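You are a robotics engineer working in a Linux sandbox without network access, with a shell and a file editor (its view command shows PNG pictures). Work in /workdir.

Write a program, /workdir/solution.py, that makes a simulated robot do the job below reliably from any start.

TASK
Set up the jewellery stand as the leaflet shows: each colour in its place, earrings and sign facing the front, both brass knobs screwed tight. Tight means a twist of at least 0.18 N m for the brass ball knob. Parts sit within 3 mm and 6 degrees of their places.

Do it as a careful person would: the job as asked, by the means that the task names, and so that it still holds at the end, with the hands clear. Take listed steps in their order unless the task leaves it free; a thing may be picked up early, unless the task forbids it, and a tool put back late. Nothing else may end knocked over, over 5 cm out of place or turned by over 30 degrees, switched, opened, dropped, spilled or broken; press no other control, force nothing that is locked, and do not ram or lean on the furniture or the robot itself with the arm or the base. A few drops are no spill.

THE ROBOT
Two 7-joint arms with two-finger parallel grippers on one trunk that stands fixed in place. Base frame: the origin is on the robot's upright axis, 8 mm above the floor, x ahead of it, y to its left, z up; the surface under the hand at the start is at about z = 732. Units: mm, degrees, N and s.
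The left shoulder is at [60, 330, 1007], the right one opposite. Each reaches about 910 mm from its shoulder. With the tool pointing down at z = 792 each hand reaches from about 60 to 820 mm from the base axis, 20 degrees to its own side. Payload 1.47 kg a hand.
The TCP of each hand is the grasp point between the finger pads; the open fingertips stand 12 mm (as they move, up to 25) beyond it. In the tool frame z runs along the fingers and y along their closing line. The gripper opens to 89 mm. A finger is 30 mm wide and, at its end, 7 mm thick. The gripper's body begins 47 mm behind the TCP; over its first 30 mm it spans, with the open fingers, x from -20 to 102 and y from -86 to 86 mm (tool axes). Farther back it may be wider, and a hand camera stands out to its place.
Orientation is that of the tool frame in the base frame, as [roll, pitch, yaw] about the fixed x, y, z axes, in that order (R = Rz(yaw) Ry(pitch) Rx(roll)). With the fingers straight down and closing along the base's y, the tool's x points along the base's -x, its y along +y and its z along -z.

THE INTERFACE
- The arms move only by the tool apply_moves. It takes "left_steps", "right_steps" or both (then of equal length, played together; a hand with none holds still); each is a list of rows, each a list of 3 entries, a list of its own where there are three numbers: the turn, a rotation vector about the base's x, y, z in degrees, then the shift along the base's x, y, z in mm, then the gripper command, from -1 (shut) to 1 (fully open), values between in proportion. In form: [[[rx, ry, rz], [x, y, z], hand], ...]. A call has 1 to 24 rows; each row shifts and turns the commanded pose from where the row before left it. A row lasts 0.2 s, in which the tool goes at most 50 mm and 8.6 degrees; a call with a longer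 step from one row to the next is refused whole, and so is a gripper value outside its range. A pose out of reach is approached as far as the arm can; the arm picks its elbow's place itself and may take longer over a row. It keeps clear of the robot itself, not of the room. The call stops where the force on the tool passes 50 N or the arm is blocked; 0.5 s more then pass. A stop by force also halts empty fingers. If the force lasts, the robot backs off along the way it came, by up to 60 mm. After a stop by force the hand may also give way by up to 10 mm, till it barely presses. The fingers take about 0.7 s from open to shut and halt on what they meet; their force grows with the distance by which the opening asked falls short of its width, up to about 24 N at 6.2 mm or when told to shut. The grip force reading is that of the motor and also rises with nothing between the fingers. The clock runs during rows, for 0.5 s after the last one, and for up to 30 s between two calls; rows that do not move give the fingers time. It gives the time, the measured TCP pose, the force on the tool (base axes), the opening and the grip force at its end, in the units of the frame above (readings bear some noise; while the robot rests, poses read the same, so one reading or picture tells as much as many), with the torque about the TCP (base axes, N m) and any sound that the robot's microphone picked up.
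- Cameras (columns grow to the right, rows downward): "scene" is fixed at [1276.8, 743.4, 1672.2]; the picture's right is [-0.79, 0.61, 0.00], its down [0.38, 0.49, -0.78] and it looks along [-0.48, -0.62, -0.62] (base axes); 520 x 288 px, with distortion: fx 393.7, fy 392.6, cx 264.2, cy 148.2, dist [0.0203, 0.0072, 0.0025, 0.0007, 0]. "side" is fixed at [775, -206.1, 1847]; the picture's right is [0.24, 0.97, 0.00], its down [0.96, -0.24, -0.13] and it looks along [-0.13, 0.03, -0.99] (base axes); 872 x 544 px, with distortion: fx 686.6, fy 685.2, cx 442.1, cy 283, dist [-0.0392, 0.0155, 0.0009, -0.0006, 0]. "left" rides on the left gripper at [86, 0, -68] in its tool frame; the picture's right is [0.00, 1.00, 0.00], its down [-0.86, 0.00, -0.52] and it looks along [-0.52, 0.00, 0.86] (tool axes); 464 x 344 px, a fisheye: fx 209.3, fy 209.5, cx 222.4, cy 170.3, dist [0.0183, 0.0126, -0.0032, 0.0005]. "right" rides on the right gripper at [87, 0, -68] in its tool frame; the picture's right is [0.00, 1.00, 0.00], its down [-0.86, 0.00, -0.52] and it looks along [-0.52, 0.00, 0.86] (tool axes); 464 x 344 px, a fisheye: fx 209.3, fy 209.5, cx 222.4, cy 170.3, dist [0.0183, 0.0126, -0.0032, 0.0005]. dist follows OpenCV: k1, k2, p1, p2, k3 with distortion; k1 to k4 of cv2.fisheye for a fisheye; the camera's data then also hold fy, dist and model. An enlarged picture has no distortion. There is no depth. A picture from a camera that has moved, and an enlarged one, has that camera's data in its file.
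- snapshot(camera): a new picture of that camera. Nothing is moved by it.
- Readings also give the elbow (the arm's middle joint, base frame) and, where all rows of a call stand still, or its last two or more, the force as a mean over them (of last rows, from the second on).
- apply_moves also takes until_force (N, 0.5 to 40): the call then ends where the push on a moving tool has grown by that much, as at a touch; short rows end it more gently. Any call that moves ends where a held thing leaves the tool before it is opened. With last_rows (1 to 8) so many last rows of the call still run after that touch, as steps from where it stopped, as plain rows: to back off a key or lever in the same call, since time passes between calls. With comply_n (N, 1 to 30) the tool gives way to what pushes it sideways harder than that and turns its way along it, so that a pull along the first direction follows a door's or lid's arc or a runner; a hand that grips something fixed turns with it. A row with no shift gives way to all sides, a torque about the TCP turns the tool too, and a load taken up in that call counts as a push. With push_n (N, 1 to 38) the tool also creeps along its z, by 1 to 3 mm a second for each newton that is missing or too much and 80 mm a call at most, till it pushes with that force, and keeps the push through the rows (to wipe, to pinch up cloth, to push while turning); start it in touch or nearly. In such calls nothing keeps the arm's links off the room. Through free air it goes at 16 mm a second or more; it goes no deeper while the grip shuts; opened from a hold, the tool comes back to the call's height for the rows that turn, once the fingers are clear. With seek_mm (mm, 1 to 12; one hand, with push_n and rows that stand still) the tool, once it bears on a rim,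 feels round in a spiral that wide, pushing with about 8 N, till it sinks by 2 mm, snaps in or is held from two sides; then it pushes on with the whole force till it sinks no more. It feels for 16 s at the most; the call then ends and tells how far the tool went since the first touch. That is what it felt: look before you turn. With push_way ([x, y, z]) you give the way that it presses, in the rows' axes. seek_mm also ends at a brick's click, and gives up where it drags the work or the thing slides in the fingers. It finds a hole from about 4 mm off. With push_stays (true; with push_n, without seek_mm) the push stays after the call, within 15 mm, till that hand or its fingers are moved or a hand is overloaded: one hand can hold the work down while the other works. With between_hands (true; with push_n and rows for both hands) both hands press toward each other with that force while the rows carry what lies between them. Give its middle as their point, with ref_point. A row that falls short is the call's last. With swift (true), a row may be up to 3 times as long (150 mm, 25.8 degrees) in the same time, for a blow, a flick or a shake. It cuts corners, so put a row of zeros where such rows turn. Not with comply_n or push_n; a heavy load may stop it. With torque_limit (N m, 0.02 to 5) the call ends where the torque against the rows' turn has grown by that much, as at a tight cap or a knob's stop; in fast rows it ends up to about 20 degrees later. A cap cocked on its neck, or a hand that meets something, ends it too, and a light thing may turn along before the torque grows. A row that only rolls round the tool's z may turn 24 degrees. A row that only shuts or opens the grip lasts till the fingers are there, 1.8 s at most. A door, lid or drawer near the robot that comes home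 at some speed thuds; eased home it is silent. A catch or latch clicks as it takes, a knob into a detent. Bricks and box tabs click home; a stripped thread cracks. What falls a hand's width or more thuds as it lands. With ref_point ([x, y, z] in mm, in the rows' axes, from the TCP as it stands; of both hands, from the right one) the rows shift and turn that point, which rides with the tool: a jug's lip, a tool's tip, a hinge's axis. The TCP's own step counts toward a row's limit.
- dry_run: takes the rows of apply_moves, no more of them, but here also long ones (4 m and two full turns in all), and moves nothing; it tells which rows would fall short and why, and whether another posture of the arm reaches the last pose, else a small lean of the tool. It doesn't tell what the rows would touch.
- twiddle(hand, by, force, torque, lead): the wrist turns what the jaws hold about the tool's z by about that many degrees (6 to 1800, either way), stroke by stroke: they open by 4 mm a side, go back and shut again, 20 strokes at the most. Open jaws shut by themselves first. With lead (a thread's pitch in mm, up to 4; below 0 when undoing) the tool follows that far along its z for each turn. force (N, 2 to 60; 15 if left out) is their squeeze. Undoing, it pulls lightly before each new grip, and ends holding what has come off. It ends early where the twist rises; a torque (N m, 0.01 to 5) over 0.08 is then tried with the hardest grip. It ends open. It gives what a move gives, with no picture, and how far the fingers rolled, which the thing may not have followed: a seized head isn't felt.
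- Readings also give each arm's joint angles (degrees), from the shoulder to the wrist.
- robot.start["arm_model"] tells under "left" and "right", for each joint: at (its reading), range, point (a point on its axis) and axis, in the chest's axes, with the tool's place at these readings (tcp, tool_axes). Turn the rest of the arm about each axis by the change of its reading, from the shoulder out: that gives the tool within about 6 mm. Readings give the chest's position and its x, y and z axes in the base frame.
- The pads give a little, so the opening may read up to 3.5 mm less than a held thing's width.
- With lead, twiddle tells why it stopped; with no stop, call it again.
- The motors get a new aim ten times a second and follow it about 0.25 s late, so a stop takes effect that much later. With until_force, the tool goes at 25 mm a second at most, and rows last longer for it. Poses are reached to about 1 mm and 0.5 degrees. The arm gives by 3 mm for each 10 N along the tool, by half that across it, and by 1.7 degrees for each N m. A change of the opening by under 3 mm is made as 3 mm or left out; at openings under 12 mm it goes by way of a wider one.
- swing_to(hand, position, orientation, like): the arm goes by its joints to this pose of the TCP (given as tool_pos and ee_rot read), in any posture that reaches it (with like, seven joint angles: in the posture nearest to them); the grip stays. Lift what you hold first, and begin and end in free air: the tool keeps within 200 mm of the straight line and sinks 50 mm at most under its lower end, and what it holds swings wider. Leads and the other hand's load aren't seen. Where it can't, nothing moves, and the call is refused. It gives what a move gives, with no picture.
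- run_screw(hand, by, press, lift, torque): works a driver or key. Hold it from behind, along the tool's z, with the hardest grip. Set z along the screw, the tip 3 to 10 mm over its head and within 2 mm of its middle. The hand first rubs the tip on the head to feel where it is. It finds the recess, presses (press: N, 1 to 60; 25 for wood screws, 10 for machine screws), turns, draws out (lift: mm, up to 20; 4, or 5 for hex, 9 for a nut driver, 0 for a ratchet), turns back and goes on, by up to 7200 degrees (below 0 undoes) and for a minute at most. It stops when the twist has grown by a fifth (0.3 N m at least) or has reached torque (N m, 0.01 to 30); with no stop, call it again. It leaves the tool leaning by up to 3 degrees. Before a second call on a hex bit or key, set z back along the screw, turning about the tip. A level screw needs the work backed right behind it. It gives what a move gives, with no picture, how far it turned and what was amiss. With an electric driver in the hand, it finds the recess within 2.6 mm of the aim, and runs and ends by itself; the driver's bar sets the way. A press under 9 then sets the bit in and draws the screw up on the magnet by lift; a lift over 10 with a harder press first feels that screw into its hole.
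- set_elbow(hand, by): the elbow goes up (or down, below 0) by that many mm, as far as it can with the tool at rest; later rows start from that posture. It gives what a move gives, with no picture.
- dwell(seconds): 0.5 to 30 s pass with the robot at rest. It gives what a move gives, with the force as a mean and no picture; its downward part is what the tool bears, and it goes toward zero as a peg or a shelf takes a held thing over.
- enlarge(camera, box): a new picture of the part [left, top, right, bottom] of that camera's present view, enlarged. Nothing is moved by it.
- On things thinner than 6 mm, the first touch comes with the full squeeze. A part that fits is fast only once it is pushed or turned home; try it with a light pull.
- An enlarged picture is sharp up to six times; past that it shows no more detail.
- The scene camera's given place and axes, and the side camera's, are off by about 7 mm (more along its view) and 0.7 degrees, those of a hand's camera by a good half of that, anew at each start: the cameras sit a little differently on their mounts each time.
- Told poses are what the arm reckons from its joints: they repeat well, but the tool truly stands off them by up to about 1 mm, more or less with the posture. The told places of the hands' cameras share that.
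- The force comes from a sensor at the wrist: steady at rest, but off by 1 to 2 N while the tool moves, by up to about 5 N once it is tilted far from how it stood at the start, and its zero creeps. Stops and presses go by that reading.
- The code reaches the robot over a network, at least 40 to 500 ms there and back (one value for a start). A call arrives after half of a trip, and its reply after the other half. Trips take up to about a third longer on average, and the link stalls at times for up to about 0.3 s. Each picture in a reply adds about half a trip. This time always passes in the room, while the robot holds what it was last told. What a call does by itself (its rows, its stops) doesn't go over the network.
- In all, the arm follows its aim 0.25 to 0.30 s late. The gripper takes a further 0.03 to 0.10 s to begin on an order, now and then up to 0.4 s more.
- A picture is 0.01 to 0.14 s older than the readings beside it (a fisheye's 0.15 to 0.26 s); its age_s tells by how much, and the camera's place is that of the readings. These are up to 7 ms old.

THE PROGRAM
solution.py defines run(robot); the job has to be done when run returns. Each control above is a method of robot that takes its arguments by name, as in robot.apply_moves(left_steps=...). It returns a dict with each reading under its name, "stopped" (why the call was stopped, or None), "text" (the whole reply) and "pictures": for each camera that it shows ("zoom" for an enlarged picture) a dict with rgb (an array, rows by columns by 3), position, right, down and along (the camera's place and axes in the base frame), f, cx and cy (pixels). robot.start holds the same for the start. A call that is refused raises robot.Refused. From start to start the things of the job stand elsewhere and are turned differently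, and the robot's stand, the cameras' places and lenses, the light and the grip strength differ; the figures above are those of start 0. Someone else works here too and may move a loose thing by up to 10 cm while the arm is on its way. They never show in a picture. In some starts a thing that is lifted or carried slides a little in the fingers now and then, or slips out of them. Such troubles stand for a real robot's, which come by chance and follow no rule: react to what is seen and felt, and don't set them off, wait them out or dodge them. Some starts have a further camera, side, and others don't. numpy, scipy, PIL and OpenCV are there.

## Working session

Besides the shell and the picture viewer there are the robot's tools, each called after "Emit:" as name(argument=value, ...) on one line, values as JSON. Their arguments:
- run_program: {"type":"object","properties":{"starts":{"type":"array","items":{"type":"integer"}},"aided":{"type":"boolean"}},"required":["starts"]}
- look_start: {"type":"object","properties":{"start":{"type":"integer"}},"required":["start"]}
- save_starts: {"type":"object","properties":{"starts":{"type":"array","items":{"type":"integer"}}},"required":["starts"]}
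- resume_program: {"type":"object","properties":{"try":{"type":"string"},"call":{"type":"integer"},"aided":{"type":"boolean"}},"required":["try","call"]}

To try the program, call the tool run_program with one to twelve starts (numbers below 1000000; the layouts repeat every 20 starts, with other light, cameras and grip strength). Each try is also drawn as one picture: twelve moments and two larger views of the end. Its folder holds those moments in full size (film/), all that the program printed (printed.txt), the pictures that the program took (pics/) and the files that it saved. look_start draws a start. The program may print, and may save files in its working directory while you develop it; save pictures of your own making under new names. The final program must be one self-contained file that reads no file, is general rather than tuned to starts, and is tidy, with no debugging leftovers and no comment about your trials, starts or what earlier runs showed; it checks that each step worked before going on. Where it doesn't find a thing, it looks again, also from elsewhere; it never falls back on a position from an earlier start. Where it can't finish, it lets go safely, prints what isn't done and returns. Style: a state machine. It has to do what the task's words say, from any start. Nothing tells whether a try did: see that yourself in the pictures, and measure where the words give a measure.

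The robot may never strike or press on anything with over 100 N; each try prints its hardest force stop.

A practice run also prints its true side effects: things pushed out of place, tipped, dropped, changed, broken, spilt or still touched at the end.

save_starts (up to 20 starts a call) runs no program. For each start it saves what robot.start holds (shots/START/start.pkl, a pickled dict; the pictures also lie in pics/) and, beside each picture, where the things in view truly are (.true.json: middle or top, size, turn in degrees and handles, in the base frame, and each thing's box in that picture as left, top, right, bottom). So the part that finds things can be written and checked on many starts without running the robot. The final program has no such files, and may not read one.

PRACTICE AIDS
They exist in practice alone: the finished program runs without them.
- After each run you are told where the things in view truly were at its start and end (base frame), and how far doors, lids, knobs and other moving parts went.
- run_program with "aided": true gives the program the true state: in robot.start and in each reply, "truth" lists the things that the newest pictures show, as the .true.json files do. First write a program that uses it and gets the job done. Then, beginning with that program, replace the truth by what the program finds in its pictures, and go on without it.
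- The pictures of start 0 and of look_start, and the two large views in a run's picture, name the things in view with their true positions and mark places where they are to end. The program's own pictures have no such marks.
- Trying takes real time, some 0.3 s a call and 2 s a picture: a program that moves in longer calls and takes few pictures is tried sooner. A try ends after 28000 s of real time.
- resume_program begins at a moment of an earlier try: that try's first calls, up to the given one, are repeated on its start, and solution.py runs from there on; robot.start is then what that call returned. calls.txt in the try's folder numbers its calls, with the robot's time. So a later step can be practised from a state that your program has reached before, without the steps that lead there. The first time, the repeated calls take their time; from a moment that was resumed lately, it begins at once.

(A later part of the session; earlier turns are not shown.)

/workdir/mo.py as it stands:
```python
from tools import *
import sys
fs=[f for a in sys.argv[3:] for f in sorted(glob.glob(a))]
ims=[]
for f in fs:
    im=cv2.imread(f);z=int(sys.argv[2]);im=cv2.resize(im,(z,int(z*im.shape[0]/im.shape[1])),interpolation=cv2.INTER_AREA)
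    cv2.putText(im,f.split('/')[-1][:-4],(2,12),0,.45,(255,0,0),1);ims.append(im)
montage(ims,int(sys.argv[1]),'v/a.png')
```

```bash
cd /workdir && cut -c1-220 runs/025_start26/log.txt
```

```text
39 survey_post0 736.2172392193623 [744.1  30.3 748.2] [-1.4 -1.8 -2.2 -0.4 -0.3 -0.3] [-0.2 -2.7 -3.2 -0.2  0.1  0. ] 53s
44 locate_ringX teal ring [673.6 206.5 747.5] tilt 49 [-0.3  0.5 -0.9] 3s
44 plan_ringX left cost 3.8  [668.9  80.7 855. ] lean 13/37 tilt 0 39 39 6s
   fit on_approach ring [-0.7  1.6 -0.   0.   0.   0. ] sup [95.] free [-0.1  0.3 -0.3  0.7  0.2  0.1]
50 grasp_ringX 23.2 22.6 [ 0.  -0.1 -0.3] 0s
   regrip False [ 0.3 -0.1  0.2 -0.1 -0.9 -0.1] sup 0.90
   fit anchor plinth [-0.7 -0.2  0.6  0.   0.   0.3] sup [59. 88.] free [ 0.1 -0.1  0.   0.3  0.1  0. ]
   fit true_place cone [-2.   1.2 -0.   0.  -0.   0. ] sup [15. 31.] free [-0.9  0.2 -4.5  1.5  2.3  0. ]
   press [ -0.5  -1.  -69.7] [-0.4  0.1 -0.2]
55 seat_ringX RELEASE [ -0.5  -0.5 -34.5   0.1  -0.    0. ] [-0.4  0.1 -0.2] 0s
62 locate_ringX teal ring [664.9  78.9 764. ] tilt 0 [ -1.   -2.4 -95.4] 1s
62 plan_ringX left cost 0.7  [667.9  80.1 855.7] lean 7/7 tilt 0 39 39 2s
   fit on_approach ring [-0.2  0.5 -0.  -0.  -0.   0. ] sup [94.] free [ 0.1 -0.   0.  -0.8 -0.7  0. ]
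68 grasp_ringX 22.7 28.4 [-0.4  0.  -0.5] 0s
   regrip False [ 0.2  0.2  0.  -0.1  0.3 -0. ] sup 0.93
   fit anchor plinth [-0.3  1.  -0.1  0.   0.  -0. ] sup [86. 88.] free [ 0.1 -0.2 -0.6  0.3  0.6  0. ]
   fit true_place cone [ 0.9 -0.4  0.  -0.   0.   0. ] sup [4. 2.] free [ 0.8  0.4  0.1  1.4 -1.5 -0. ]
   press [  0.1   0.  -68.8] [-0.3 -0.3  0.1]
73 seat_ringX RELEASE [  0.1   0.1 -33.8  -0.2  -0.1   0.1] [-0.3 -0.3  0.1] 0s
80 locate_ringX teal ring [668.2  82.3 763.1] tilt 10 [ -0.1   2.2 -96.1] 1s
80 plan_ringX left cost 1.0  [667.6  81.1 855.5] lean 3/7 tilt 0 39 39 3s
   fit on_approach ring [ 0.7 -0.5  0.  -0.   0.  -0. ] sup [49.] free [ 0.4 -0.   0.6 -9.   2.7 -0. ]
86 grasp_ringX 23.2 28.4 [-0.2  0.3 -0.1] 0s
   regrip True [-0.1 -0.  -0.  -0.2  9.2 -0. ] sup 0.89
89 align_ringX 0s
   regrip False [-0.3 -0.2  0.   0.  -0.   0. ] sup 0.84
   fit anchor plinth [ 0.5  0.   0.1  0.   0.  -0. ] sup [93. 91.] free [ 0.  -0.  -0.3 -0.   0.3 -0. ]
   fit true_place cone [-1.1  0.5  0.   0.   0.  -0. ] sup [4. 4.] free [-0.2 -0.1 -0.4 -0.4 -0.3 -0. ]
   press [ -0.8   0.1 -68.9] [-0.2  0.2  0. ]
94 seat_ringX RELEASE [ -0.7   0.2 -33.8   0.1  -0.2   0. ] [-0.2  0.2  0. ] 0s
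101 locate_ringX teal ring [667.2  79.9 764. ] tilt 0 [  0.2  -1.7 -95.4] 1s
101 plan_ringX left cost 0.0  [668.1  81.1 855.6] lean 0/0 tilt 0 39 39 2s
   fit on_approach ring [ 0.1  1.3 -0.  -0.  -0.   0. ] sup [94.] free [ 0.  -0.  -0.  -0.6 -0.3 -0. ]
107 grasp_ringX 22.4 27.8 [ 0.   0.  -0.1] 0s
   regrip False [-0.2  0.1  0.  -0.4 -0.1 -0. ] sup 0.89
   fit anchor plinth [-0.4 -0.2  0.2  0.   0.  -0. ] sup [94. 91.] free [ 0.1 -0.1 -0.5  0.   0.5  0. ]
   fit true_place cone [-0.3  0.8  0.  -0.   0.   0. ] sup [5. 5.] free [ 0.9 -0.2  0.4  0.8 -0.7 -0. ]
   press [ -0.3  -0.6 -69.2] [ 0.2  0.1 -0.3]
112 seat_ringX RELEASE [  0.   -0.2 -34.    0.2   0.3   0.2] [ 0.2  0.1 -0.3] 0s
119 locate_ringX teal ring [667.   81.3 764. ] tilt 0 [ -0.4  -0.5 -95.6] 1s
119 plan_ringX 10s
124 locate_post1 gold post [ 734.9 -466.6  793.2] tilt 0 [-0.4  0.3 -0.1] 1s
124 plan_post1 right cost 1.4  goal lean 17/17 tilt 0 30 30 0s
   fit on_approach post [-0.5 -0.2  0.   0.   0.   4. ] sup [85.] free [-0.2 -0.   2.6 -0.2  1.6  0.2]
130 grasp_post1 14.1 27.7 [-0.1  0.4 -0.6] 0s
   regrip False [ 0.4 -0.4  0.1  0.7 -0.1 -1.2] sup 0.69
   fit anchor plinth [ 1.3  1.1  1.8 -0.   0.  -0.3] sup [22. 90.] free [ 0.   0.   0.  -0.1  0.1 -0. ]
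   press [-1.  -0.4 -7.6] [-0.9 -0.8  5.3]
   press [ 0.1  0.1 -5.4] [-0.6 -0.1  5.5]
138 seat_post1 RELEASE [-0.7 -1.  -1.2 -0.1  0.1  0. ] [-0.6 -0.1  5.5] 0s
   fit on_verify post [-2.2 -2.1 -3.2 -0.6  1.3  0.7] sup [83.] free [-0.1 -0.  -0.6  0.  -0.2 -0.2]
141 verify_post1 False [-2.5 -1.7 -3.2] 0s
147 locate_post1 gold post [658.  139.9 800.9] tilt 1 [1.4 0.5 2.6] 1s
153 locate_post0 gold post [ 725.8 -406.5  793.2] tilt 0 [-1.2  0.8 -0.2] 1s
153 plan_post0 right cost 0.2  goal lean 0/0 tilt 0 30 30 0s
   fit on_approach post [ 0.1 -0.7 -0.  -0.  -0.   1. ] sup [77.] free [-0.2 -0.  -0.7  0.  -0.5  0.2]
159 grasp_post0 14.1 28.2 [-0.3  0.  -0.9] 0s
   regrip False [-0.   0.3 -0.   0.4 -0.7 -0. ] sup 0.74
   fit anchor plinth [-1.  -2.  -2.9 -0.  -0.  -0.1] sup [85. 86.] free [ 0.   0.  -0.  -0.2 -0.1  0. ]
   press [  0.5   0.5 -16.3] [0.5 0.4 4.9]
164 seat_post0 RELEASE [ 0.   0.2  0.5  0.1  0.2 -0.2] [0.5 0.4 4.9] 0s
   fit on_verify post [-1.3  0.4 -2.6 -0.2 -0.2 -0.2] sup [77.] free [-0.2 -0.  -0.3  0.  -0.  -0.1]
167 verify_post0 True [-1.2  0.6 -2.6] 0s
172 locate_bridge0 walnut bridge [ 846.8 -333.6  766.7] tilt 1 [ 0.3  1.3 -0.3] 1s
172 plan_bridge0 1s
176 locate_knobX gold knob [ 776.9 -414.3  766.8] tilt 0 [-0.3 -0.2  0. ] 3s
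176 plan_knobX right cost 0.7  [ 669.5 -509.1  736.2] lean 7/7 tilt 0 41 41 2s
   fit on_approach knob [-0.4 -0.  -0.  -0.   0.   0. ] sup [80.] free [-0.1 -0.  -0.2 -0.2  0.2  0. ]
182 grasp_knobX 24.8 0.0 [0.  0.  0.2] 0s
   call 183 apply_moves stopped in row 1 (right hand): the held thing left the tool; the commanded pose is now the measured one []
183 carry_knobX SETBACK the gold knob has slipped out of the fingers
   call 184 apply_moves stopped in row 3 (right hand): the held thing left the tool; the commanded pose is now the measured one []
184 recover_knobX SETBACK the right arm was stopped: stopped in row 3 (right hand): the held thing left the tool; the commanded pose is now the measured one
185 recover_knobX 0s
190 locate_knobX gold knob [ 777.  -414.5  766.8] tilt 0 [ 0.2 -0.6 -0. ] 3s
190 plan_knobX right cost 0.7  [ 669.5 -509.1  736.2] lean 7/7 tilt 0 41 41 1s
   fit on_approach knob [-0.1  0.3  0.  -0.  -0.  -0. ] sup [77.] free [ 0.8 -0.1  1.6 -0.2 -0.1  0. ]
196 grasp_knobX 24.8 28.4 [-0.1  0.  -0.6] 0s
   regrip False [-0.8  0.  -0.1 -0.  -0.1 -0. ] sup 0.78
200 set_down_knobX 0s
207 locate_knobX gold knob [ 670.6 -510.1  750.8] tilt 0 [ 1.1 -0.9 -0.4] 3s
211 locate_knobX gold knob [ 781.  -353.6  766.8] tilt 0 [-0.8  0.5  0. ] 3s
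211 plan_knobX right cost 2.7  [ 806.2 -527.3  736.2] lean 27/27 tilt 0 41 41 1s
   fit on_approach knob [-0.6 -0.4 -0.  -0.   0.   0. ] sup [83.] free [-0.2 -0.  -0.8 -0.3  0.2 -0. ]
217 grasp_knobX 25.3 27.8 [0.1 0.6 0. ] 0s
   regrip False [ 0.2 -0.3  0.1 -0.   0.2 -0. ] sup 0.83
221 set_down_knobX 0s
228 locate_knobX gold knob [ 806.2 -527.9  750.8] tilt 0 [-0.  -0.6 -0.4] 2s
232 locate_bridge0 walnut bridge [ 846.4 -334.6  766.5] tilt 1 [-0.4 -1.1 -0.2] 1s
232 plan_bridge0 right cost 1.9 drag [ 769.3 -345.7  752.5] lean 20/20 tilt 1 60 60 1s
   fit on_approach bridge [-0.1  0.7 -0.  -0.   0.   0. ] sup [69.] free [-0.3  0.2 -0.7 -0.5  1.   0.1]
   press [ 0.7 -0.2 -1.4] [-0.9  0.8  4.5]
240 drag_bridge0 0s
245 locate_bridge0 walnut bridge [ 812.9 -339.5  765.2] tilt 20 [45.7  6.5  7.1] 9s
245 plan_bridge0 right cost 2.8 drag [ 725.7 -351.5  759.6] lean 12/12 tilt 20 60 60 2s
   fit on_approach bridge [ 1.2  1.3  0.  -0.   0.  -0.2] sup [66.] free [-0.8 -0.5 -1.3 -0.5  2.2  0.1]
   press [ 0.4 -0.6 -9.1] [-1.5  0.1  5.4]
253 drag_bridge0 0s
258 locate_bridge0 walnut bridge [ 793.6 -340.5  758.4] tilt 0 [67.9 11.  -7.2] 2s
258 plan_bridge0 right cost 0.5 drag [ 775.7 -343.1  752.4] lean 8/8 tilt 0 60 60 1s
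   fit on_approach bridge [ 0.4  0.6 -0.   0.  -0.  -0. ] sup [71.] free [-0.4 -0.2 -0.9 -0.3  0.1  0.1]
   press [ 1.1  0.  -2.5] [ 0.1 -0.1  4.8]
265 drag_bridge0 0s
270 locate_bridge0 walnut bridge [ 775.1 -344.   759. ] tilt 1 [-0.6 -0.9  0.5] 3s
270 plan_bridge0 right cost 2.7  goal lean 7/7 tilt 0 58 58 0s
   fit on_approach bridge [-0.5  0.5 -0.  -0.  -0.   0. ] sup [77.] free [-0.1 -0.1 -0.6 -0.4  1.2 -0. ]
276 grasp_bridge0 41.9 28.1 [ 0.1  0.1 -0.7] 0s
   regrip True [-2.4  1.  12.4  0.2 -9.7  0.9] sup 0.70
280 align_bridge0 0s
   regrip True [-3.8  2.9  9.  -0.9 -9.   2.3] sup 0.70
283 align_bridge0 1s
   regrip True [-5.9  2.2  9.5 -1.4 -7.7  1.5] sup 0.72
286 align_bridge0 1s
   regrip True [-7.   2.8  7.1 -1.6 -7.4  1.3] sup 0.71
289 align_bridge0 1s
   regrip True [-7.8  1.5  7.4 -1.3 -7.3  0.8] sup 0.73
292 align_bridge0 1s
   regrip True [-8.8  2.   5.3 -1.4 -7.2  0.3] sup 0.78
295 align_bridge0 1s
   regrip True [-8.7  0.9  5.1 -1.1 -7.3 -0.1] sup 0.75
298 align_bridge0 1s
   call 299 apply_moves stopped in row 3 (right hand): the held thing left the tool; the commanded pose is now the measured one []
299 carry_bridge0 SETBACK the walnut bridge has slipped out of the fingers
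300 recover_bridge0 0s
305 locate_bridge0 walnut bridge [675.   20.7 767.3] tilt 3 [2.4 2.  0.8] 10s
305 plan_bridge0 left cost 1.1  goal lean 8/7 tilt 0 58 58 0s
   fit on_approach bridge [-0.3  2.4 -0.   0.  -0.   0.2] sup [51.] free [-0.4 -0.2 -0.1  4.4  9.1 -0. ]
313 grasp_bridge0 43.5 27.9 [ 0.1  0.4 -0.8] 0s
   regrip False [-1.2 -0.3 -0.1 -0.  -0.   0.3] sup 0.56
   fit anchor plinth [ 0.1  1.4 -0.9  0.   0.   0.1] sup [92. 92.] free [-0.2 -0.1  0.6  0.   0.3  0. ]
   press [  1.6  -0.2 -15.3] [0.6 0.7 5.2]
   press [ 0.9  0.2 -0.2] [1.2 0.8 5. ]
322 seat_bridge0 CARRY [ 1.1 -0.1 39.4 -0.2  0.4 -0. ] [ 0.   0.4 -0.8] 0s
   regrip False [-0.1 -0.3 -0.   0.   0.  -0. ] sup 0.57
   fit anchor plinth [ 0.2  0.2  0.8 -0.   0.   0.1] sup [87. 78.] free [-0.1 -0.   0.4 -0.   0.2  0. ]
   press [  1.7  -0.7 -16.6] [0.7 0.5 4.3]
   press [ 1.2  0.9 -0.1] [2.  1.1 5. ]
331 seat_bridge0 CARRY [ 1.1  0.5 35.3  0.5  0.2 -0.1] [-0.1  0.2 -0.4] 0s
   regrip False [ 0.3  0.   0.   0.  -0.  -0. ] sup 0.54
   fit anchor plinth [ 0.3 -0.2 -0.5  0.   0.  -0.1] sup [90. 90.] free [-0.1 -0.1  0.3  0.1  0.2  0.1]
   press [  0.    0.2 -31.6] [0.2 0.4 1.2]
336 seat_bridge0 RELEASE [ 0.3  0.8 -8.1  1.7 -0.1 -0.2] [0.2 0.4 1.2] 0s
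   fit on_verify bridge [-3.   4.2 -2.7  2.8 -6.   0.2] sup [40.] free [-0.3  0.6 -1.5  0.8 -1.7 -0.2]
339 verify_bridge0 False [-2.2  4.6 -2.7] 0s
344 locate_bridge0 walnut bridge [656.2  12.  776.5] tilt 88 [-14.5 -12.1 -52.2] 16s
344 plan_bridge0 SETBACK no grip takes the walnut bridge to its place for now
344 recover_bridge0 0s
348 locate_bridge0 walnut bridge [696.  -37.9 895.8] tilt 90 [ 28.  -51.5 119.5] 14s
348 plan_bridge0 SETBACK no grip takes the walnut bridge to its place for now
348 recover_bridge0 0s
352 locate_bridge0 walnut bridge [655.8  14.7 806.1] tilt 70 [-28.8  54.6 -91.7] 16s
352 plan_bridge0 SETBACK no grip takes the walnut bridge to its place for now
352 recover_bridge0 0s
372 locate_bridge0 SETBACK the left arm finds no clear way
372 recover_bridge0 0s
376 locate_bridge0 SETBACK the left arm finds no clear way
376 recover_bridge0 0s
380 locate_bridge0 SETBACK the left arm finds no clear way
381 finish_bridge0 0s
```

View /workdir/runs/025_start26/film.png

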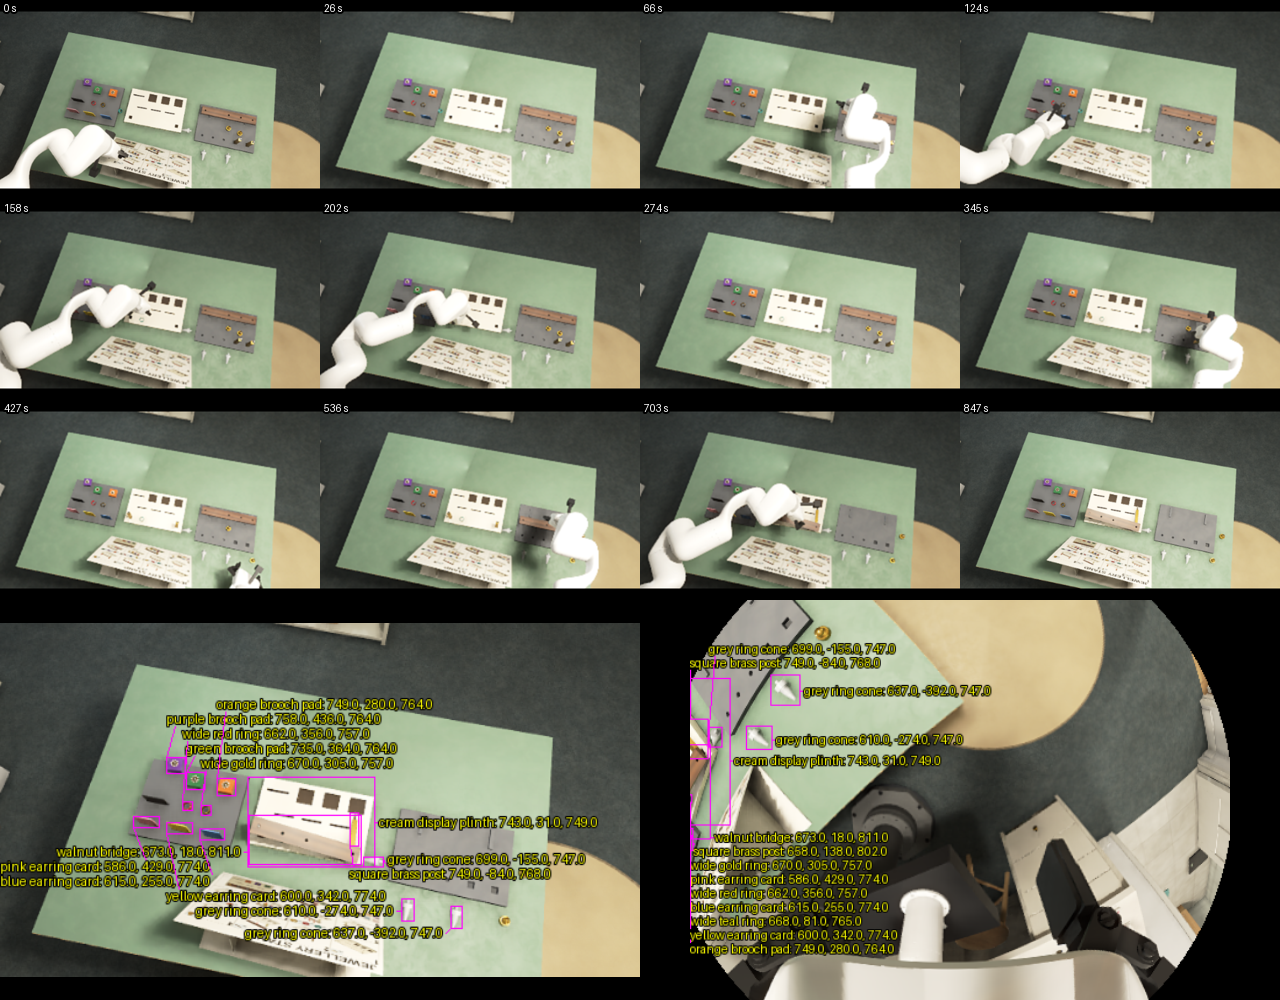

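```bash
cd /workdir && python3 mo.py 5 380 'runs/025_start26/o02[7-9]*' 'runs/025_start26/o030*' && ls runs/025_start26/o02[7-9]* runs/025_start26/o030*
```

```text
runs/025_start26/o0270_locate_bridge0.png
runs/025_start26/o0273_approach_bridge0.png
runs/025_start26/o0279_align_bridge0.png
runs/025_start26/o0280_align_bridge0.png
runs/025_start26/o0282_align_bridge0.png
runs/025_start26/o0283_align_bridge0.png
runs/025_start26/o0285_align_bridge0.png
runs/025_start26/o0286_align_bridge0.png
runs/025_start26/o0288_align_bridge0.png
runs/025_start26/o0289_align_bridge0.png
runs/025_start26/o0291_align_bridge0.png
runs/025_start26/o0292_align_bridge0.png
runs/025_start26/o0294_align_bridge0.png
runs/025_start26/o0295_align_bridge0.png
runs/025_start26/o0297_align_bridge0.png
runs/025_start26/o0298_align_bridge0.png
runs/025_start26/o0303_locate_bridge0.png
runs/025_start26/o0305_locate_bridge0.png
```

View /workdir/v/a.png

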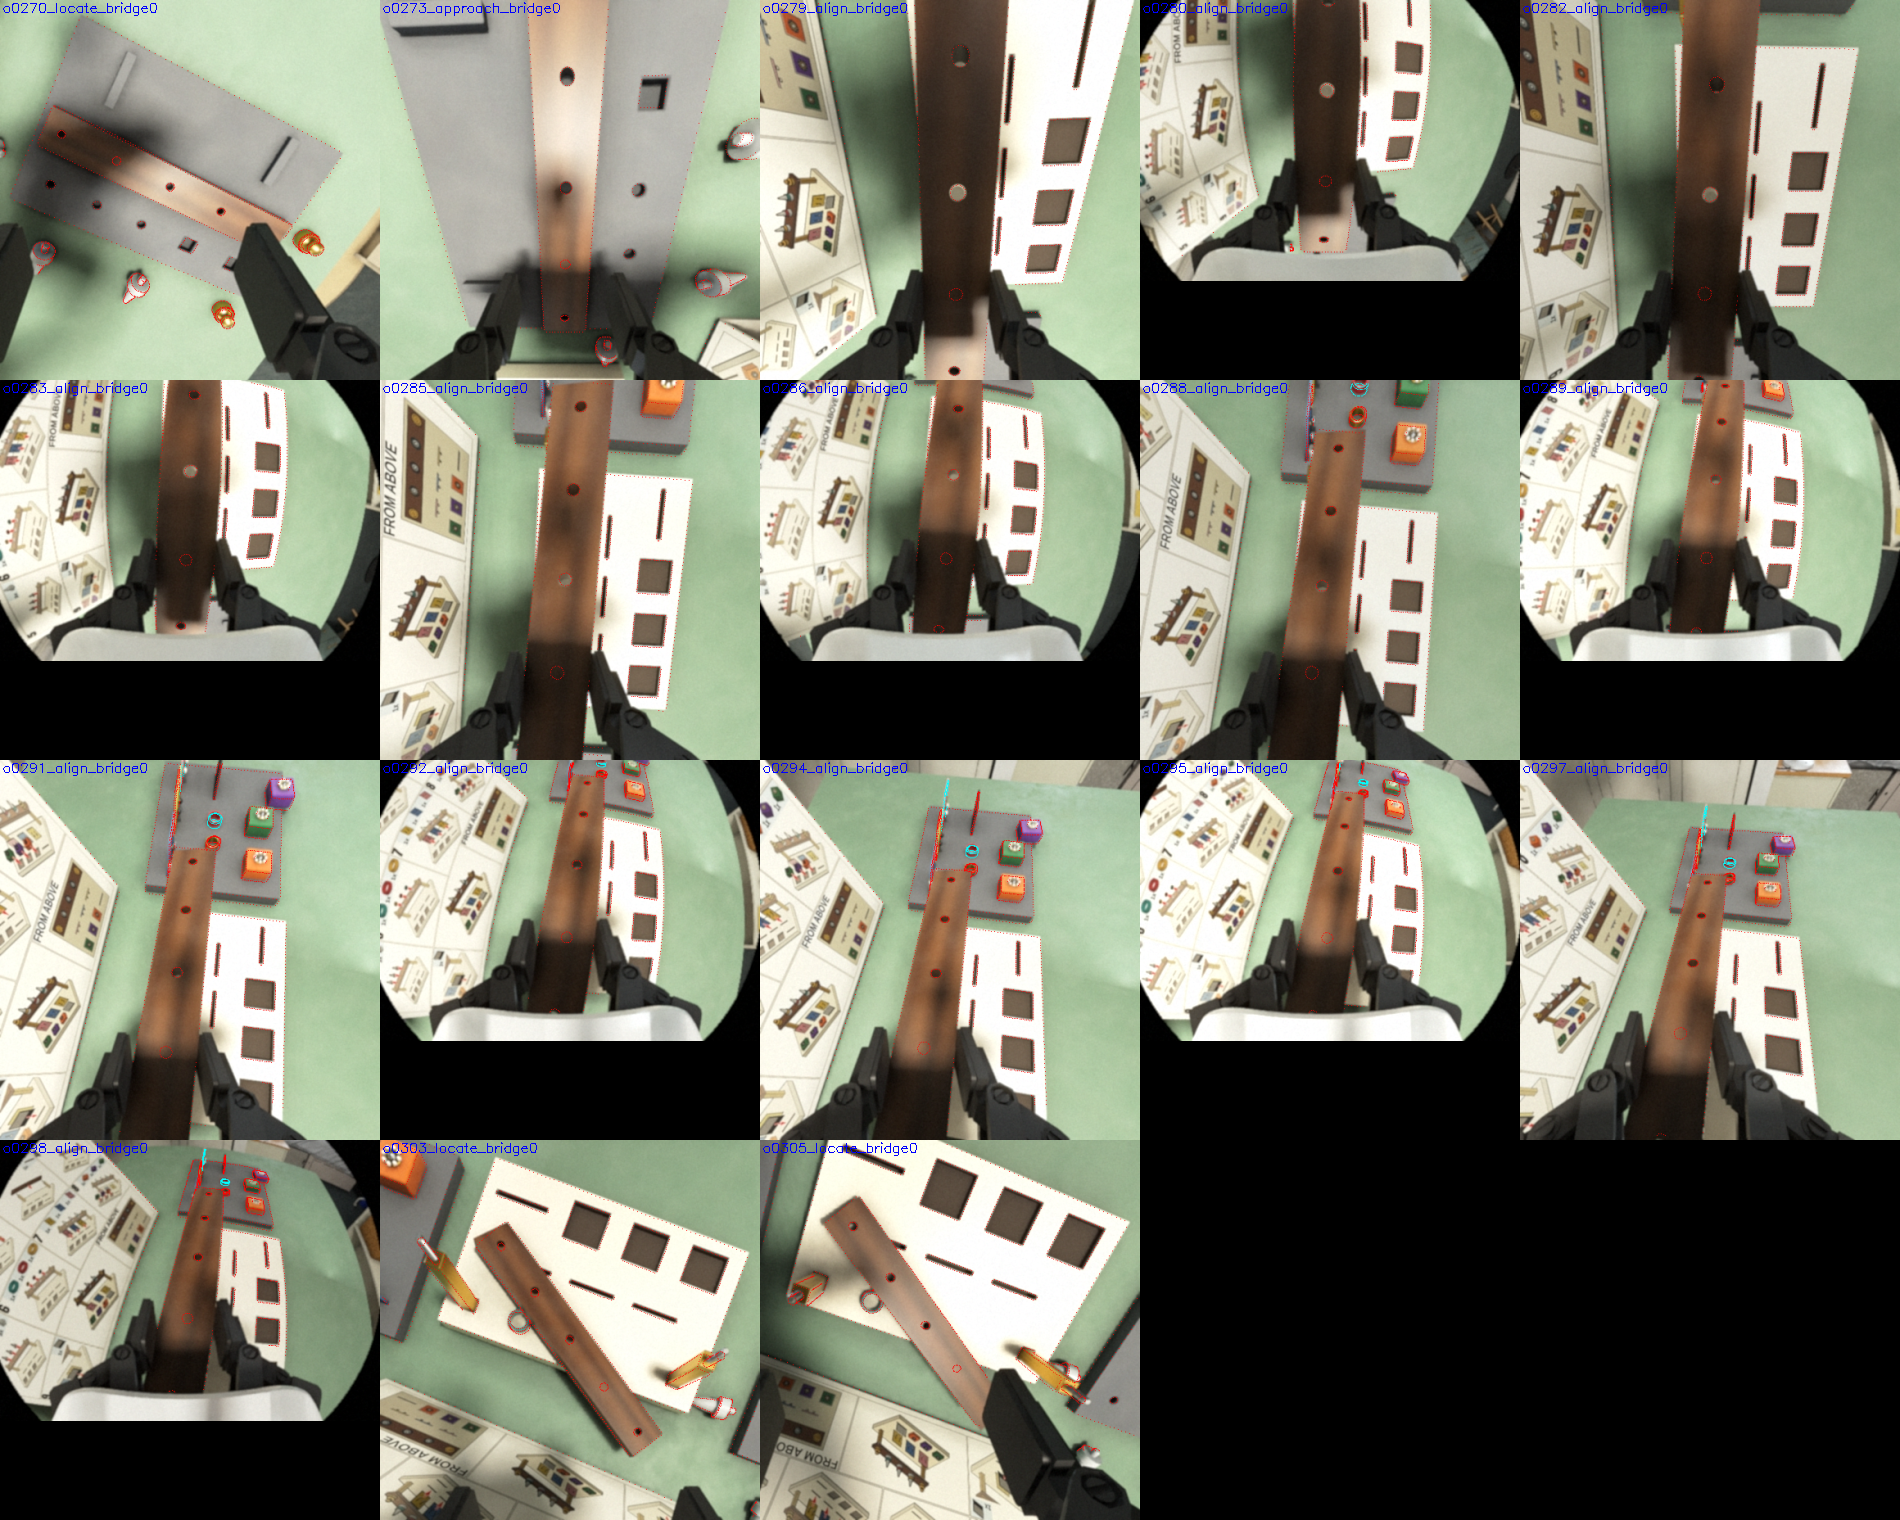

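```bash
cd /workdir && for s in 50 45; do grep -v '^   fit' runs/025_start$s/log.txt | cut -c1-200 | head -105 | grep -v -E 'press|^   call.*torque'; echo; done | cut -c1-150
```

```text
39 survey_post0 742.7895547022306 [670.  -35.4 754.8] [ 8.1  0.1 -7.6  0.   0.2 -0.2] [ 4.9  0.3  1.6 -0.1  0.1  0.1] 45s
43 locate_post1 gold post [ 616.4 -439.9  799.8] tilt 0 [0.3 0.5 0. ] 1s
43 plan_post1 right cost 0.2  goal lean 0/0 tilt 0 30 30 0s
49 grasp_post1 14.0 27.7 [ 0.1  0.1 -0.8] 0s
   regrip False [-0.2  0.6  0.   0.  -0.4  0.3] sup 0.82
54 seat_post1 RELEASE [-0.2 -0.1 -0.8  0.1  0.3  0. ] [-0.4 -0.4  5.3] 0s
57 verify_post1 True [-0.2 -0.2 -1.3] 0s
62 locate_post0 gold post [ 620.3 -499.7  799.7] tilt 0 [-0.7  1.5 -0.4] 1s
62 plan_post0 right cost 0.2  goal lean 0/0 tilt 0 30 30 0s
68 grasp_post0 14.0 27.2 [-0.3  0.3 -1. ] 0s
   regrip False [-0.4  0.6  0.   0.3 -0.   1.9] sup 0.82
73 seat_post0 RELEASE [ 0.1  0.4  0.1 -0.3  0.3 -0.3] [0.2 0.3 3.5] 0s
76 verify_post0 True [-0.6 -0.  -1.2] 0s
81 locate_bridge0 walnut bridge [ 741.3 -376.5  773. ] tilt 0 [-0.1 -0.4 -0.5] 1s
81 plan_bridge0 right cost 0.9  goal lean 0/0 tilt 0 58 58 0s
87 grasp_bridge0 42.1 28.1 [ 0.2 -0.1 -1.1] 0s
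   regrip False [-1.   0.   0.  -0.  -0.1 -0.1] sup 0.76
93 seat_bridge0 RELEASE [ 0.9 -0.1  0.6 -0.2  0.3  0.1] [ 0.2 -0.6  5.5] 0s
96 verify_bridge0 True [ 0.8 -0.1  0.3] 0s
101 locate_knob1 gold knob [ 675.4 -390.8  773.3] tilt 0 [ 0.6 -0.3  0. ] 3s
101 plan_knob1 right cost 0.1  goal lean 0/0 tilt 0 41 41 1s
107 grasp_knob1 25.4 28.1 [ 0.2 -0.3 -0.7] 0s
   regrip False [ 0.2  0.6 -0.   0.1 -0.1 -0. ] sup 0.80
112 seat_knob1 RELEASE [ 1.   0.6  5.6  0.  -0.2  0.3] [-1.  -0.9  6.1] 0s
115 verify_knob1 False [ 0.4 -1.2  5.3] 0s
119 mount_knob1 left 15 lean 0 2s
157 tighten_knob1 VERIFY 2307.5000000000045 0s
158 verify_knob1 True [-0.1 -0.3 -1. ] 0s
164 locate_knob0 gold knob [ 712.3 -564.1  753.5] tilt 111 [0.1 0.2 0.2] 3s
164 plan_knob0 right cost 9.5  [ 661.4 -315.6  758.8] lean 28/53 tilt 30 41 41 5s
170 grasp_knob0 25.7 27.6 [ 0.5 -0.6 -0.8] 0s
   regrip False [ 0.1  0.6  0.  -0.1  0.8 -0.5] sup 0.83
175 set_down_knob0 0s
182 locate_knob0 gold knob [ 656.7 -315.3  773.3] tilt 0 [-5.2 -0.2 -0.4] 3s
182 plan_knob0 right cost 0.0  goal lean 0/0 tilt 0 41 41 1s
188 grasp_knob0 26.1 28.0 [ 0.3  0.3 -0.5] 0s
   regrip False [-0.6  0.   0.   0.1 -0.5 -0.1] sup 0.80
193 seat_knob0 RELEASE [ 0.5  0.7  5.7  0.2 -0.6  0. ] [ 0.1 -0.3  4.1] 0s
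196 verify_knob0 False [-0.4  0.2  6.4] 0s
200 mount_knob0 right 15 lean 0 2s
236 tighten_knob0 VERIFY 2262.50000000001 0s
237 verify_knob0 True [0.1 0.8 0.6] 0s
243 locate_cone2 grey cone [ 608.4 -325.1  777. ] tilt 0 [-0.4 -0.6  0.5] 1s
243 plan_cone2 right cost 0.0  goal lean 0/0 tilt 0 41 41 1s
249 grasp_cone2 25.0 28.0 [-0.1 -0.5 -0.7] 0s
   regrip False [-0.2  1.   0.  -0.2 -0.2  0. ] sup 0.64
254 seat_cone2 RELEASE [ 1.2  0.3  0.5  0.1 -0.1  0.2] [-0.2 -1.1  6.4] 0s
257 verify_cone2 True [1.  0.5 0.6] 0s
262 locate_cone1 grey cone [ 561.5 -364.1  769.1] tilt 0 [-0.1 -0.4 -0. ] 3s
262 plan_cone1 right cost 0.5  goal lean 0/0 tilt 0 41 41 1s
268 grasp_cone1 25.0 27.9 [ 0.6 -0.7 -1. ] 0s
   regrip False [-0.8  0.3 -0.  -0.1  0.6  0. ] sup 0.69
273 seat_cone1 RELEASE [ 0.8  0.6 -0.2  0.2 -0.1 -0.1] [-0.6 -1.6  6.4] 0s
276 verify_cone1 True [1.5 0.9 0.1] 0s
281 locate_cone0 grey cone [ 559.5 -224.5  769.1] tilt 0 [ 0.2 -1.1 -0.1] 3s
281 plan_cone0 right cost 0.6  goal lean 0/0 tilt 0 41 41 2s
287 grasp_cone0 25.0 28.0 [ 0.3 -0.5 -0.5] 0s
   regrip False [-0.   0.4 -0.  -0.3  0.8  0. ] sup 0.81
292 seat_cone0 RELEASE [-0.1 -0.4 -0.7  0.  -0.3  0.3] [-0.4 -0.9  5.3] 0s
295 verify_cone0 True [0.9 0.8 0.3] 0s
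301 locate_ring0 gold ring [623.1 244.1 762.6] tilt 0 [ 1.2  0.8 -1.2] 1s
301 plan_ring0 left cost 0.7  goal lean 7/7 tilt 0 39 39 1s
307 grasp_ring0 22.6 27.8 [-0.3  0.2 -0.3] 0s
   regrip False [ 0.1 -0.1  0.   0.1  0.3  0. ] sup 0.87
312 seat_ring0 RELEASE [ 1.3  0.1  0.3 -0.4 -0.2 -0.3] [-1.   0.6  5.7] 0s
315 verify_ring0 True [1.3 1.2 0.7] 0s
320 locate_ring1 red ring [598.7 309.8 762.6] tilt 0 [ 0.4 -0.   0. ] 1s
320 plan_ring1 left cost 0.0  goal lean 0/0 tilt 0 39 39 1s
326 grasp_ring1 21.8 27.7 [-0.5  0.2 -0.3] 0s
   regrip False [ 0.2  0.1  0.  -0.3 -0.   0. ] sup 0.89
331 seat_ring1 RELEASE [ 0.3 -0.5  0.4 -0.4 -0.1  0.1] [-1.1  0.7  6.3] 0s
334 verify_ring1 True [0.8 1.1 0.5] 0s
339 locate_ring2 teal ring [608.6 189.8 762.6] tilt 0 [ 0.1 -0.2  0. ] 1s
339 plan_ring2 left cost 0.0  goal lean 0/0 tilt 0 39 39 1s
345 grasp_ring2 22.2 27.8 [-0.3  0.2 -0.5] 0s
   regrip False [-0.1 -0.2 -0.  -0.1 -0.1  0. ] sup 0.90
350 seat_ring2 RELEASE [ 0.4 -1.1 -0.4 -0.1 -0.5 -0.1] [-0.1  0.1  5.1] 0s
353 verify_ring2 True [ 0.7  0.5 -1. ] 0s
358 locate_card0 pink card [551.  375.7 779.8] tilt 2 [-0.2 -0.3  0.9] 1s
358 plan_card0 left cost 3.9  goal lean 19/19 tilt 0 18 18 1s
364 grasp_card0 2.3 23.9 [-0.3  0.1 -0.5] 0s
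   regrip False [ 0.3  0.2 -0.1 -0.2  0.7  0.3] sup 0.87
369 seat_card0 RELEASE [ 0.9 -0.  -0.4  0.2 -0.   0.1] [-1.2  0.3  5.7] 0s
372 verify_card0 False [ 0.8  1.5 -2.6] 0s
379 locate_card0 pink card [ 678.  -109.9  785.5] tilt 4 [ 0.3 -0.5  1.7] 1s
384 locate_card1 blue card [563.6 200.1 779.3] tilt 0 [ 1.5 -0.1 -0. ] 1s
384 plan_card1 left cost 2.6  goal lean 13/13 tilt 0 18 18 2s
390 grasp_card1 2.3 24.7 [-0.2  0.3 -0.6] 0s
   regrip False [ 0.5  0.3  0.1 -0.4  0.3  0.1] sup 0.87

39 survey_post0 735.9377847519202 [653.8 -16.  747.9] [ 2.5 -2.6 -2.5 -0.4  0.3  0. ] [ 1.8 -1.7 -5.3  0.1  0.2  0.2] 50s
43 locate_post1 gold post [ 594.6 -472.5  793.5] tilt 1 [-0.8 -0.1 -0.2] 1s
43 plan_post1 right cost 0.5  goal lean 7/7 tilt 0 30 30 0s
49 grasp_post1 14.1 28.0 [ 0.   0.  -0.9] 0s
   regrip False [-0.  -0.3 -0.   0.2  0.2 -0.5] sup 0.82
54 seat_post1 RELEASE [-0.3  0.   0.6 -0.3  0.   0.4] [-0.3 -0.9  4.8] 0s
57 verify_post1 True [ 0.4 -1.3 -0.5] 0s
62 locate_post0 gold post [ 594.8 -412.7  793.6] tilt 0 [-0.1  0.1  0.3] 1s
62 plan_post0 right cost 0.2  goal lean 0/0 tilt 0 30 30 0s
68 grasp_post0 14.1 28.3 [-0.2  0.1 -0.8] 0s
   regrip True [-3.1  0.3  2.  -0.7 -0.6 -0.2] sup 0.86
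71 align_post0 0s
   regrip False [ 1.3 -0.2  0.  -0.   0.4 -0.7] sup 0.85
76 seat_post0 RELEASE [-1.  -0.5 -1.3  0.3  0.6 -0.2] [ 0.4 -0.1  0. ] 0s
79 verify_post0 True [-1.5  0.1 -0.4] 0s
84 locate_bridge0 walnut bridge [ 723.4 -357.2  766.2] tilt 0 [-0.  0. -0.] 1s
84 plan_bridge0 right cost 0.8  goal lean 0/0 tilt 0 58 58 0s
90 grasp_bridge0 42.0 28.1 [-0.2  0.2 -0.8] 0s
   regrip False [-0.4 -0.4  0.   0.  -0.1 -0. ] sup 0.72
96 seat_bridge0 RELEASE [ 0.9  0.4  0.5 -0.  -0.2 -0. ] [-0.1  0.5  5.3] 0s
99 verify_bridge0 True [ 0.6  0.  -0.6] 0s
104 locate_knob1 gold knob [ 656.5 -367.5  766.5] tilt 0 [ 0.1 -0.1  0. ] 3s
104 plan_knob1 right cost 0.5  goal lean 7/7 tilt 0 41 41 1s
110 grasp_knob1 25.5 27.5 [ 0.1  0.3 -0.6] 0s
   regrip False [ 0.3  0.1  0.  -0.1 -0.2 -0. ] sup 0.79
119 seat_knob1 CARRY [-0.1  0.2 28.9  0.1  0.1  0.1] [ 0.2  0.2 -0.6] 0s
   regrip False [ 0.  -0.2  0.  -0.1 -0.3 -0. ] sup 0.81
124 seat_knob1 RELEASE [ 0.5  0.3  4.4  0.1 -0.4  0.1] [0.1 0.1 5.2] 0s
127 verify_knob1 False [ 0.1 -1.3  5. ] 0s
131 mount_knob1 left 15 lean 0 2s
171 tighten_knob1 VERIFY 2307.499999999968 0s
172 verify_knob1 True [ 0.9 -1.4 -0.9] 0s
178 locate_knob0 gold knob [ 661.3 -424.4  766.5] tilt 0 [-0.3  0.1 -0. ] 3s
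178 plan_knob0 right cost 0.0  goal lean 0/0 tilt 0 41 41 1s
184 grasp_knob0 26.0 28.5 [ 0.  -0.1 -0.5] 0s
   regrip False [-0.4 -0.1  0.  -0.2 -0.2  0. ] sup 0.78
189 seat_knob0 RELEASE [ 1.1 -0.1  6.1  0.  -0.2  0.2] [0.1 0.  5.2] 0s
192 verify_knob0 False [-0.2 -0.2  6.1] 0s
196 mount_knob0 right 15 lean 0 2s
236 tighten_knob0 VERIFY 2307.4999999999136 0s
237 verify_knob0 True [0.4 0.1 0.2] 0s
242 locate_cone2 grey cone [ 522.7 -262.   762.2] tilt 0 [ 0.3  0.1 -0. ] 2s
242 plan_cone2 right cost 0.0  goal lean 0/0 tilt 0 41 41 1s
248 grasp_cone2 24.9 27.8 [ 0.   0.3 -0.2] 0s
   regrip False [-0.2 -0.6  0.  -0.6  1.3 -0. ] sup 0.69
253 seat_cone2 RELEASE [ 0.3 -0.2 -0.5  0.3 -0.5  0.1] [-0.2  0.   6.2] 0s
256 verify_cone2 True [0.6 0.4 0.2] 0s
261 locate_cone1 grey cone [ 509.9 -449.6  746.2] tilt 106 [0.1 0.6 0.6] 3s
261 plan_cone1 right cost 7.4  [ 594.5 -413.6  742.9] lean 27/43 tilt 36 41 41 5s
267 grasp_cone1 24.9 27.8 [ 0.4  0.5 -0.6] 0s
   regrip False [-0.7  0.   0.7  0.1  0.1 -0.5] sup 0.60
271 set_down_cone1 0s
278 locate_cone1 grey cone [ 598.3 -416.1  770.5] tilt 0 [ 3.  -3.3  0.8] 1s
278 plan_cone1 right cost 0.0  goal lean 0/0 tilt 0 41 41 1s
284 grasp_cone1 24.9 28.0 [-0.3  0.2 -0.3] 0s
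   regrip False [-0.1  0.1  0.   0.1 -0.2  0. ] sup 0.68
289 seat_cone1 RELEASE [ 0.5  0.5  0.5  0.1 -0.3 -0.1] [-0.8 -0.1  5.6] 0s
292 verify_cone1 True [ 0.2  0.5 -0.2] 0s
298 locate_cone0 grey cone [ 611.1 -563.2  746.2] tilt 105 [-0.3 -0.1  0.3] 2s
298 plan_cone0 right cost 8.4  [ 595.2 -412.9  742.9] lean 27/43 tilt 36 41 41 5s
304 grasp_cone0 24.9 28.1 [ 0.1  0.  -0.5] 0s
   regrip False [ 0.9  0.3 -0.8  0.2 -0.9 -1.1] sup 0.55
   call 309 apply_moves stopped in row 7 (right hand): the force on the tool changed by as much as was asked; the commanded pose now lies on the row's
309 set_down_cone0 0s
316 locate_cone0 grey cone [ 596.8 -414.2  770.5] tilt 0 [ 1.3 -1.4  0.8] 1s
316 plan_cone0 right cost 0.0  goal lean 0/0 tilt 0 41 41 1s
322 grasp_cone0 24.9 27.5 [ 0.   0.2 -0.6] 0s
   regrip False [ 0.   0.1  0.   0.3 -0.3 -0. ] sup 0.74
327 seat_cone0 RELEASE [-0.1 -0.2  1.1  0.  -0.1 -0.2] [-0.6  0.4  5.7] 0s
330 verify_cone0 True [-1.  -0.1  0.3] 0s
336 locate_ring0 gold ring [671.1 277.1 755.7] tilt 0 [ 0.3  0.1 -0. ] 2s
336 plan_ring0 left cost 0.0  goal lean 0/0 tilt 0 39 39 1s
342 grasp_ring0 23.1 28.1 [ 0.  -0.2 -0.8] 0s
   regrip False [ 0.6 -0.1 -0.   0.1  0.2 -0. ] sup 0.91
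347 seat_ring0 RELEASE [-0.  -0.3  0.9 -0.1 -0.4 -0.3] [0.  0.1 5.9] 0s
350 verify_ring0 True [-1.9  0.4  0.7] 0s
355 locate_ring1 red ring [674.8 329.1 755.7] tilt 0 [-0.1  0.2 -0. ] 1s
355 plan_ring1 left cost 0.0  goal lean 0/0 tilt 0 39 39 1s
361 grasp_ring1 23.1 27.7 [ 0.1  0.  -0.7] 0s
   regrip False [ 0.3 -0.2  0.  -0.2  0.4 -0. ] sup 0.79
366 seat_ring1 RELEASE [-0.1 -0.3  0.9 -0.1 -0.4 -0.1] [-0.3  0.2  6.5] 0s
369 verify_ring1 True [-1.3  0.7  0.6] 0s
374 locate_ring2 teal ring [667.  225.4 755.7] tilt 0 [ 1.2 -0.4 -1.5] 1s
374 plan_ring2 left cost 0.0  goal lean 0/0 tilt 0 39 39 1s
380 grasp_ring2 22.9 28.0 [ 0.1  0.  -0.7] 0s
   regrip False [ 0.4  0.2  0.  -0.1  0.2 -0. ] sup 0.87
385 seat_ring2 RELEASE [ 0.5 -0.6  0.5 -0.3 -0.6 -0. ] [-0.9  0.2  6.9] 0s
388 verify_ring2 True [-0.   0.6  0.3] 0s
393 locate_card0 pink card [619.4 417.6 772.9] tilt 1 [ 1.1 -0.7  0.7] 1s
393 plan_card0 left cost 3.3  goal lean 20/19 tilt 0 18 18 1s
```

```bash
cd /workdir && python3 mo.py 5 380 'runs/025_start45/o040[2-9]*' 'runs/025_start45/o04[12]*' 'runs/025_start45/o0447*' 'runs/025_start45/o050[5-9]*' 
```

```text
(no output)
```

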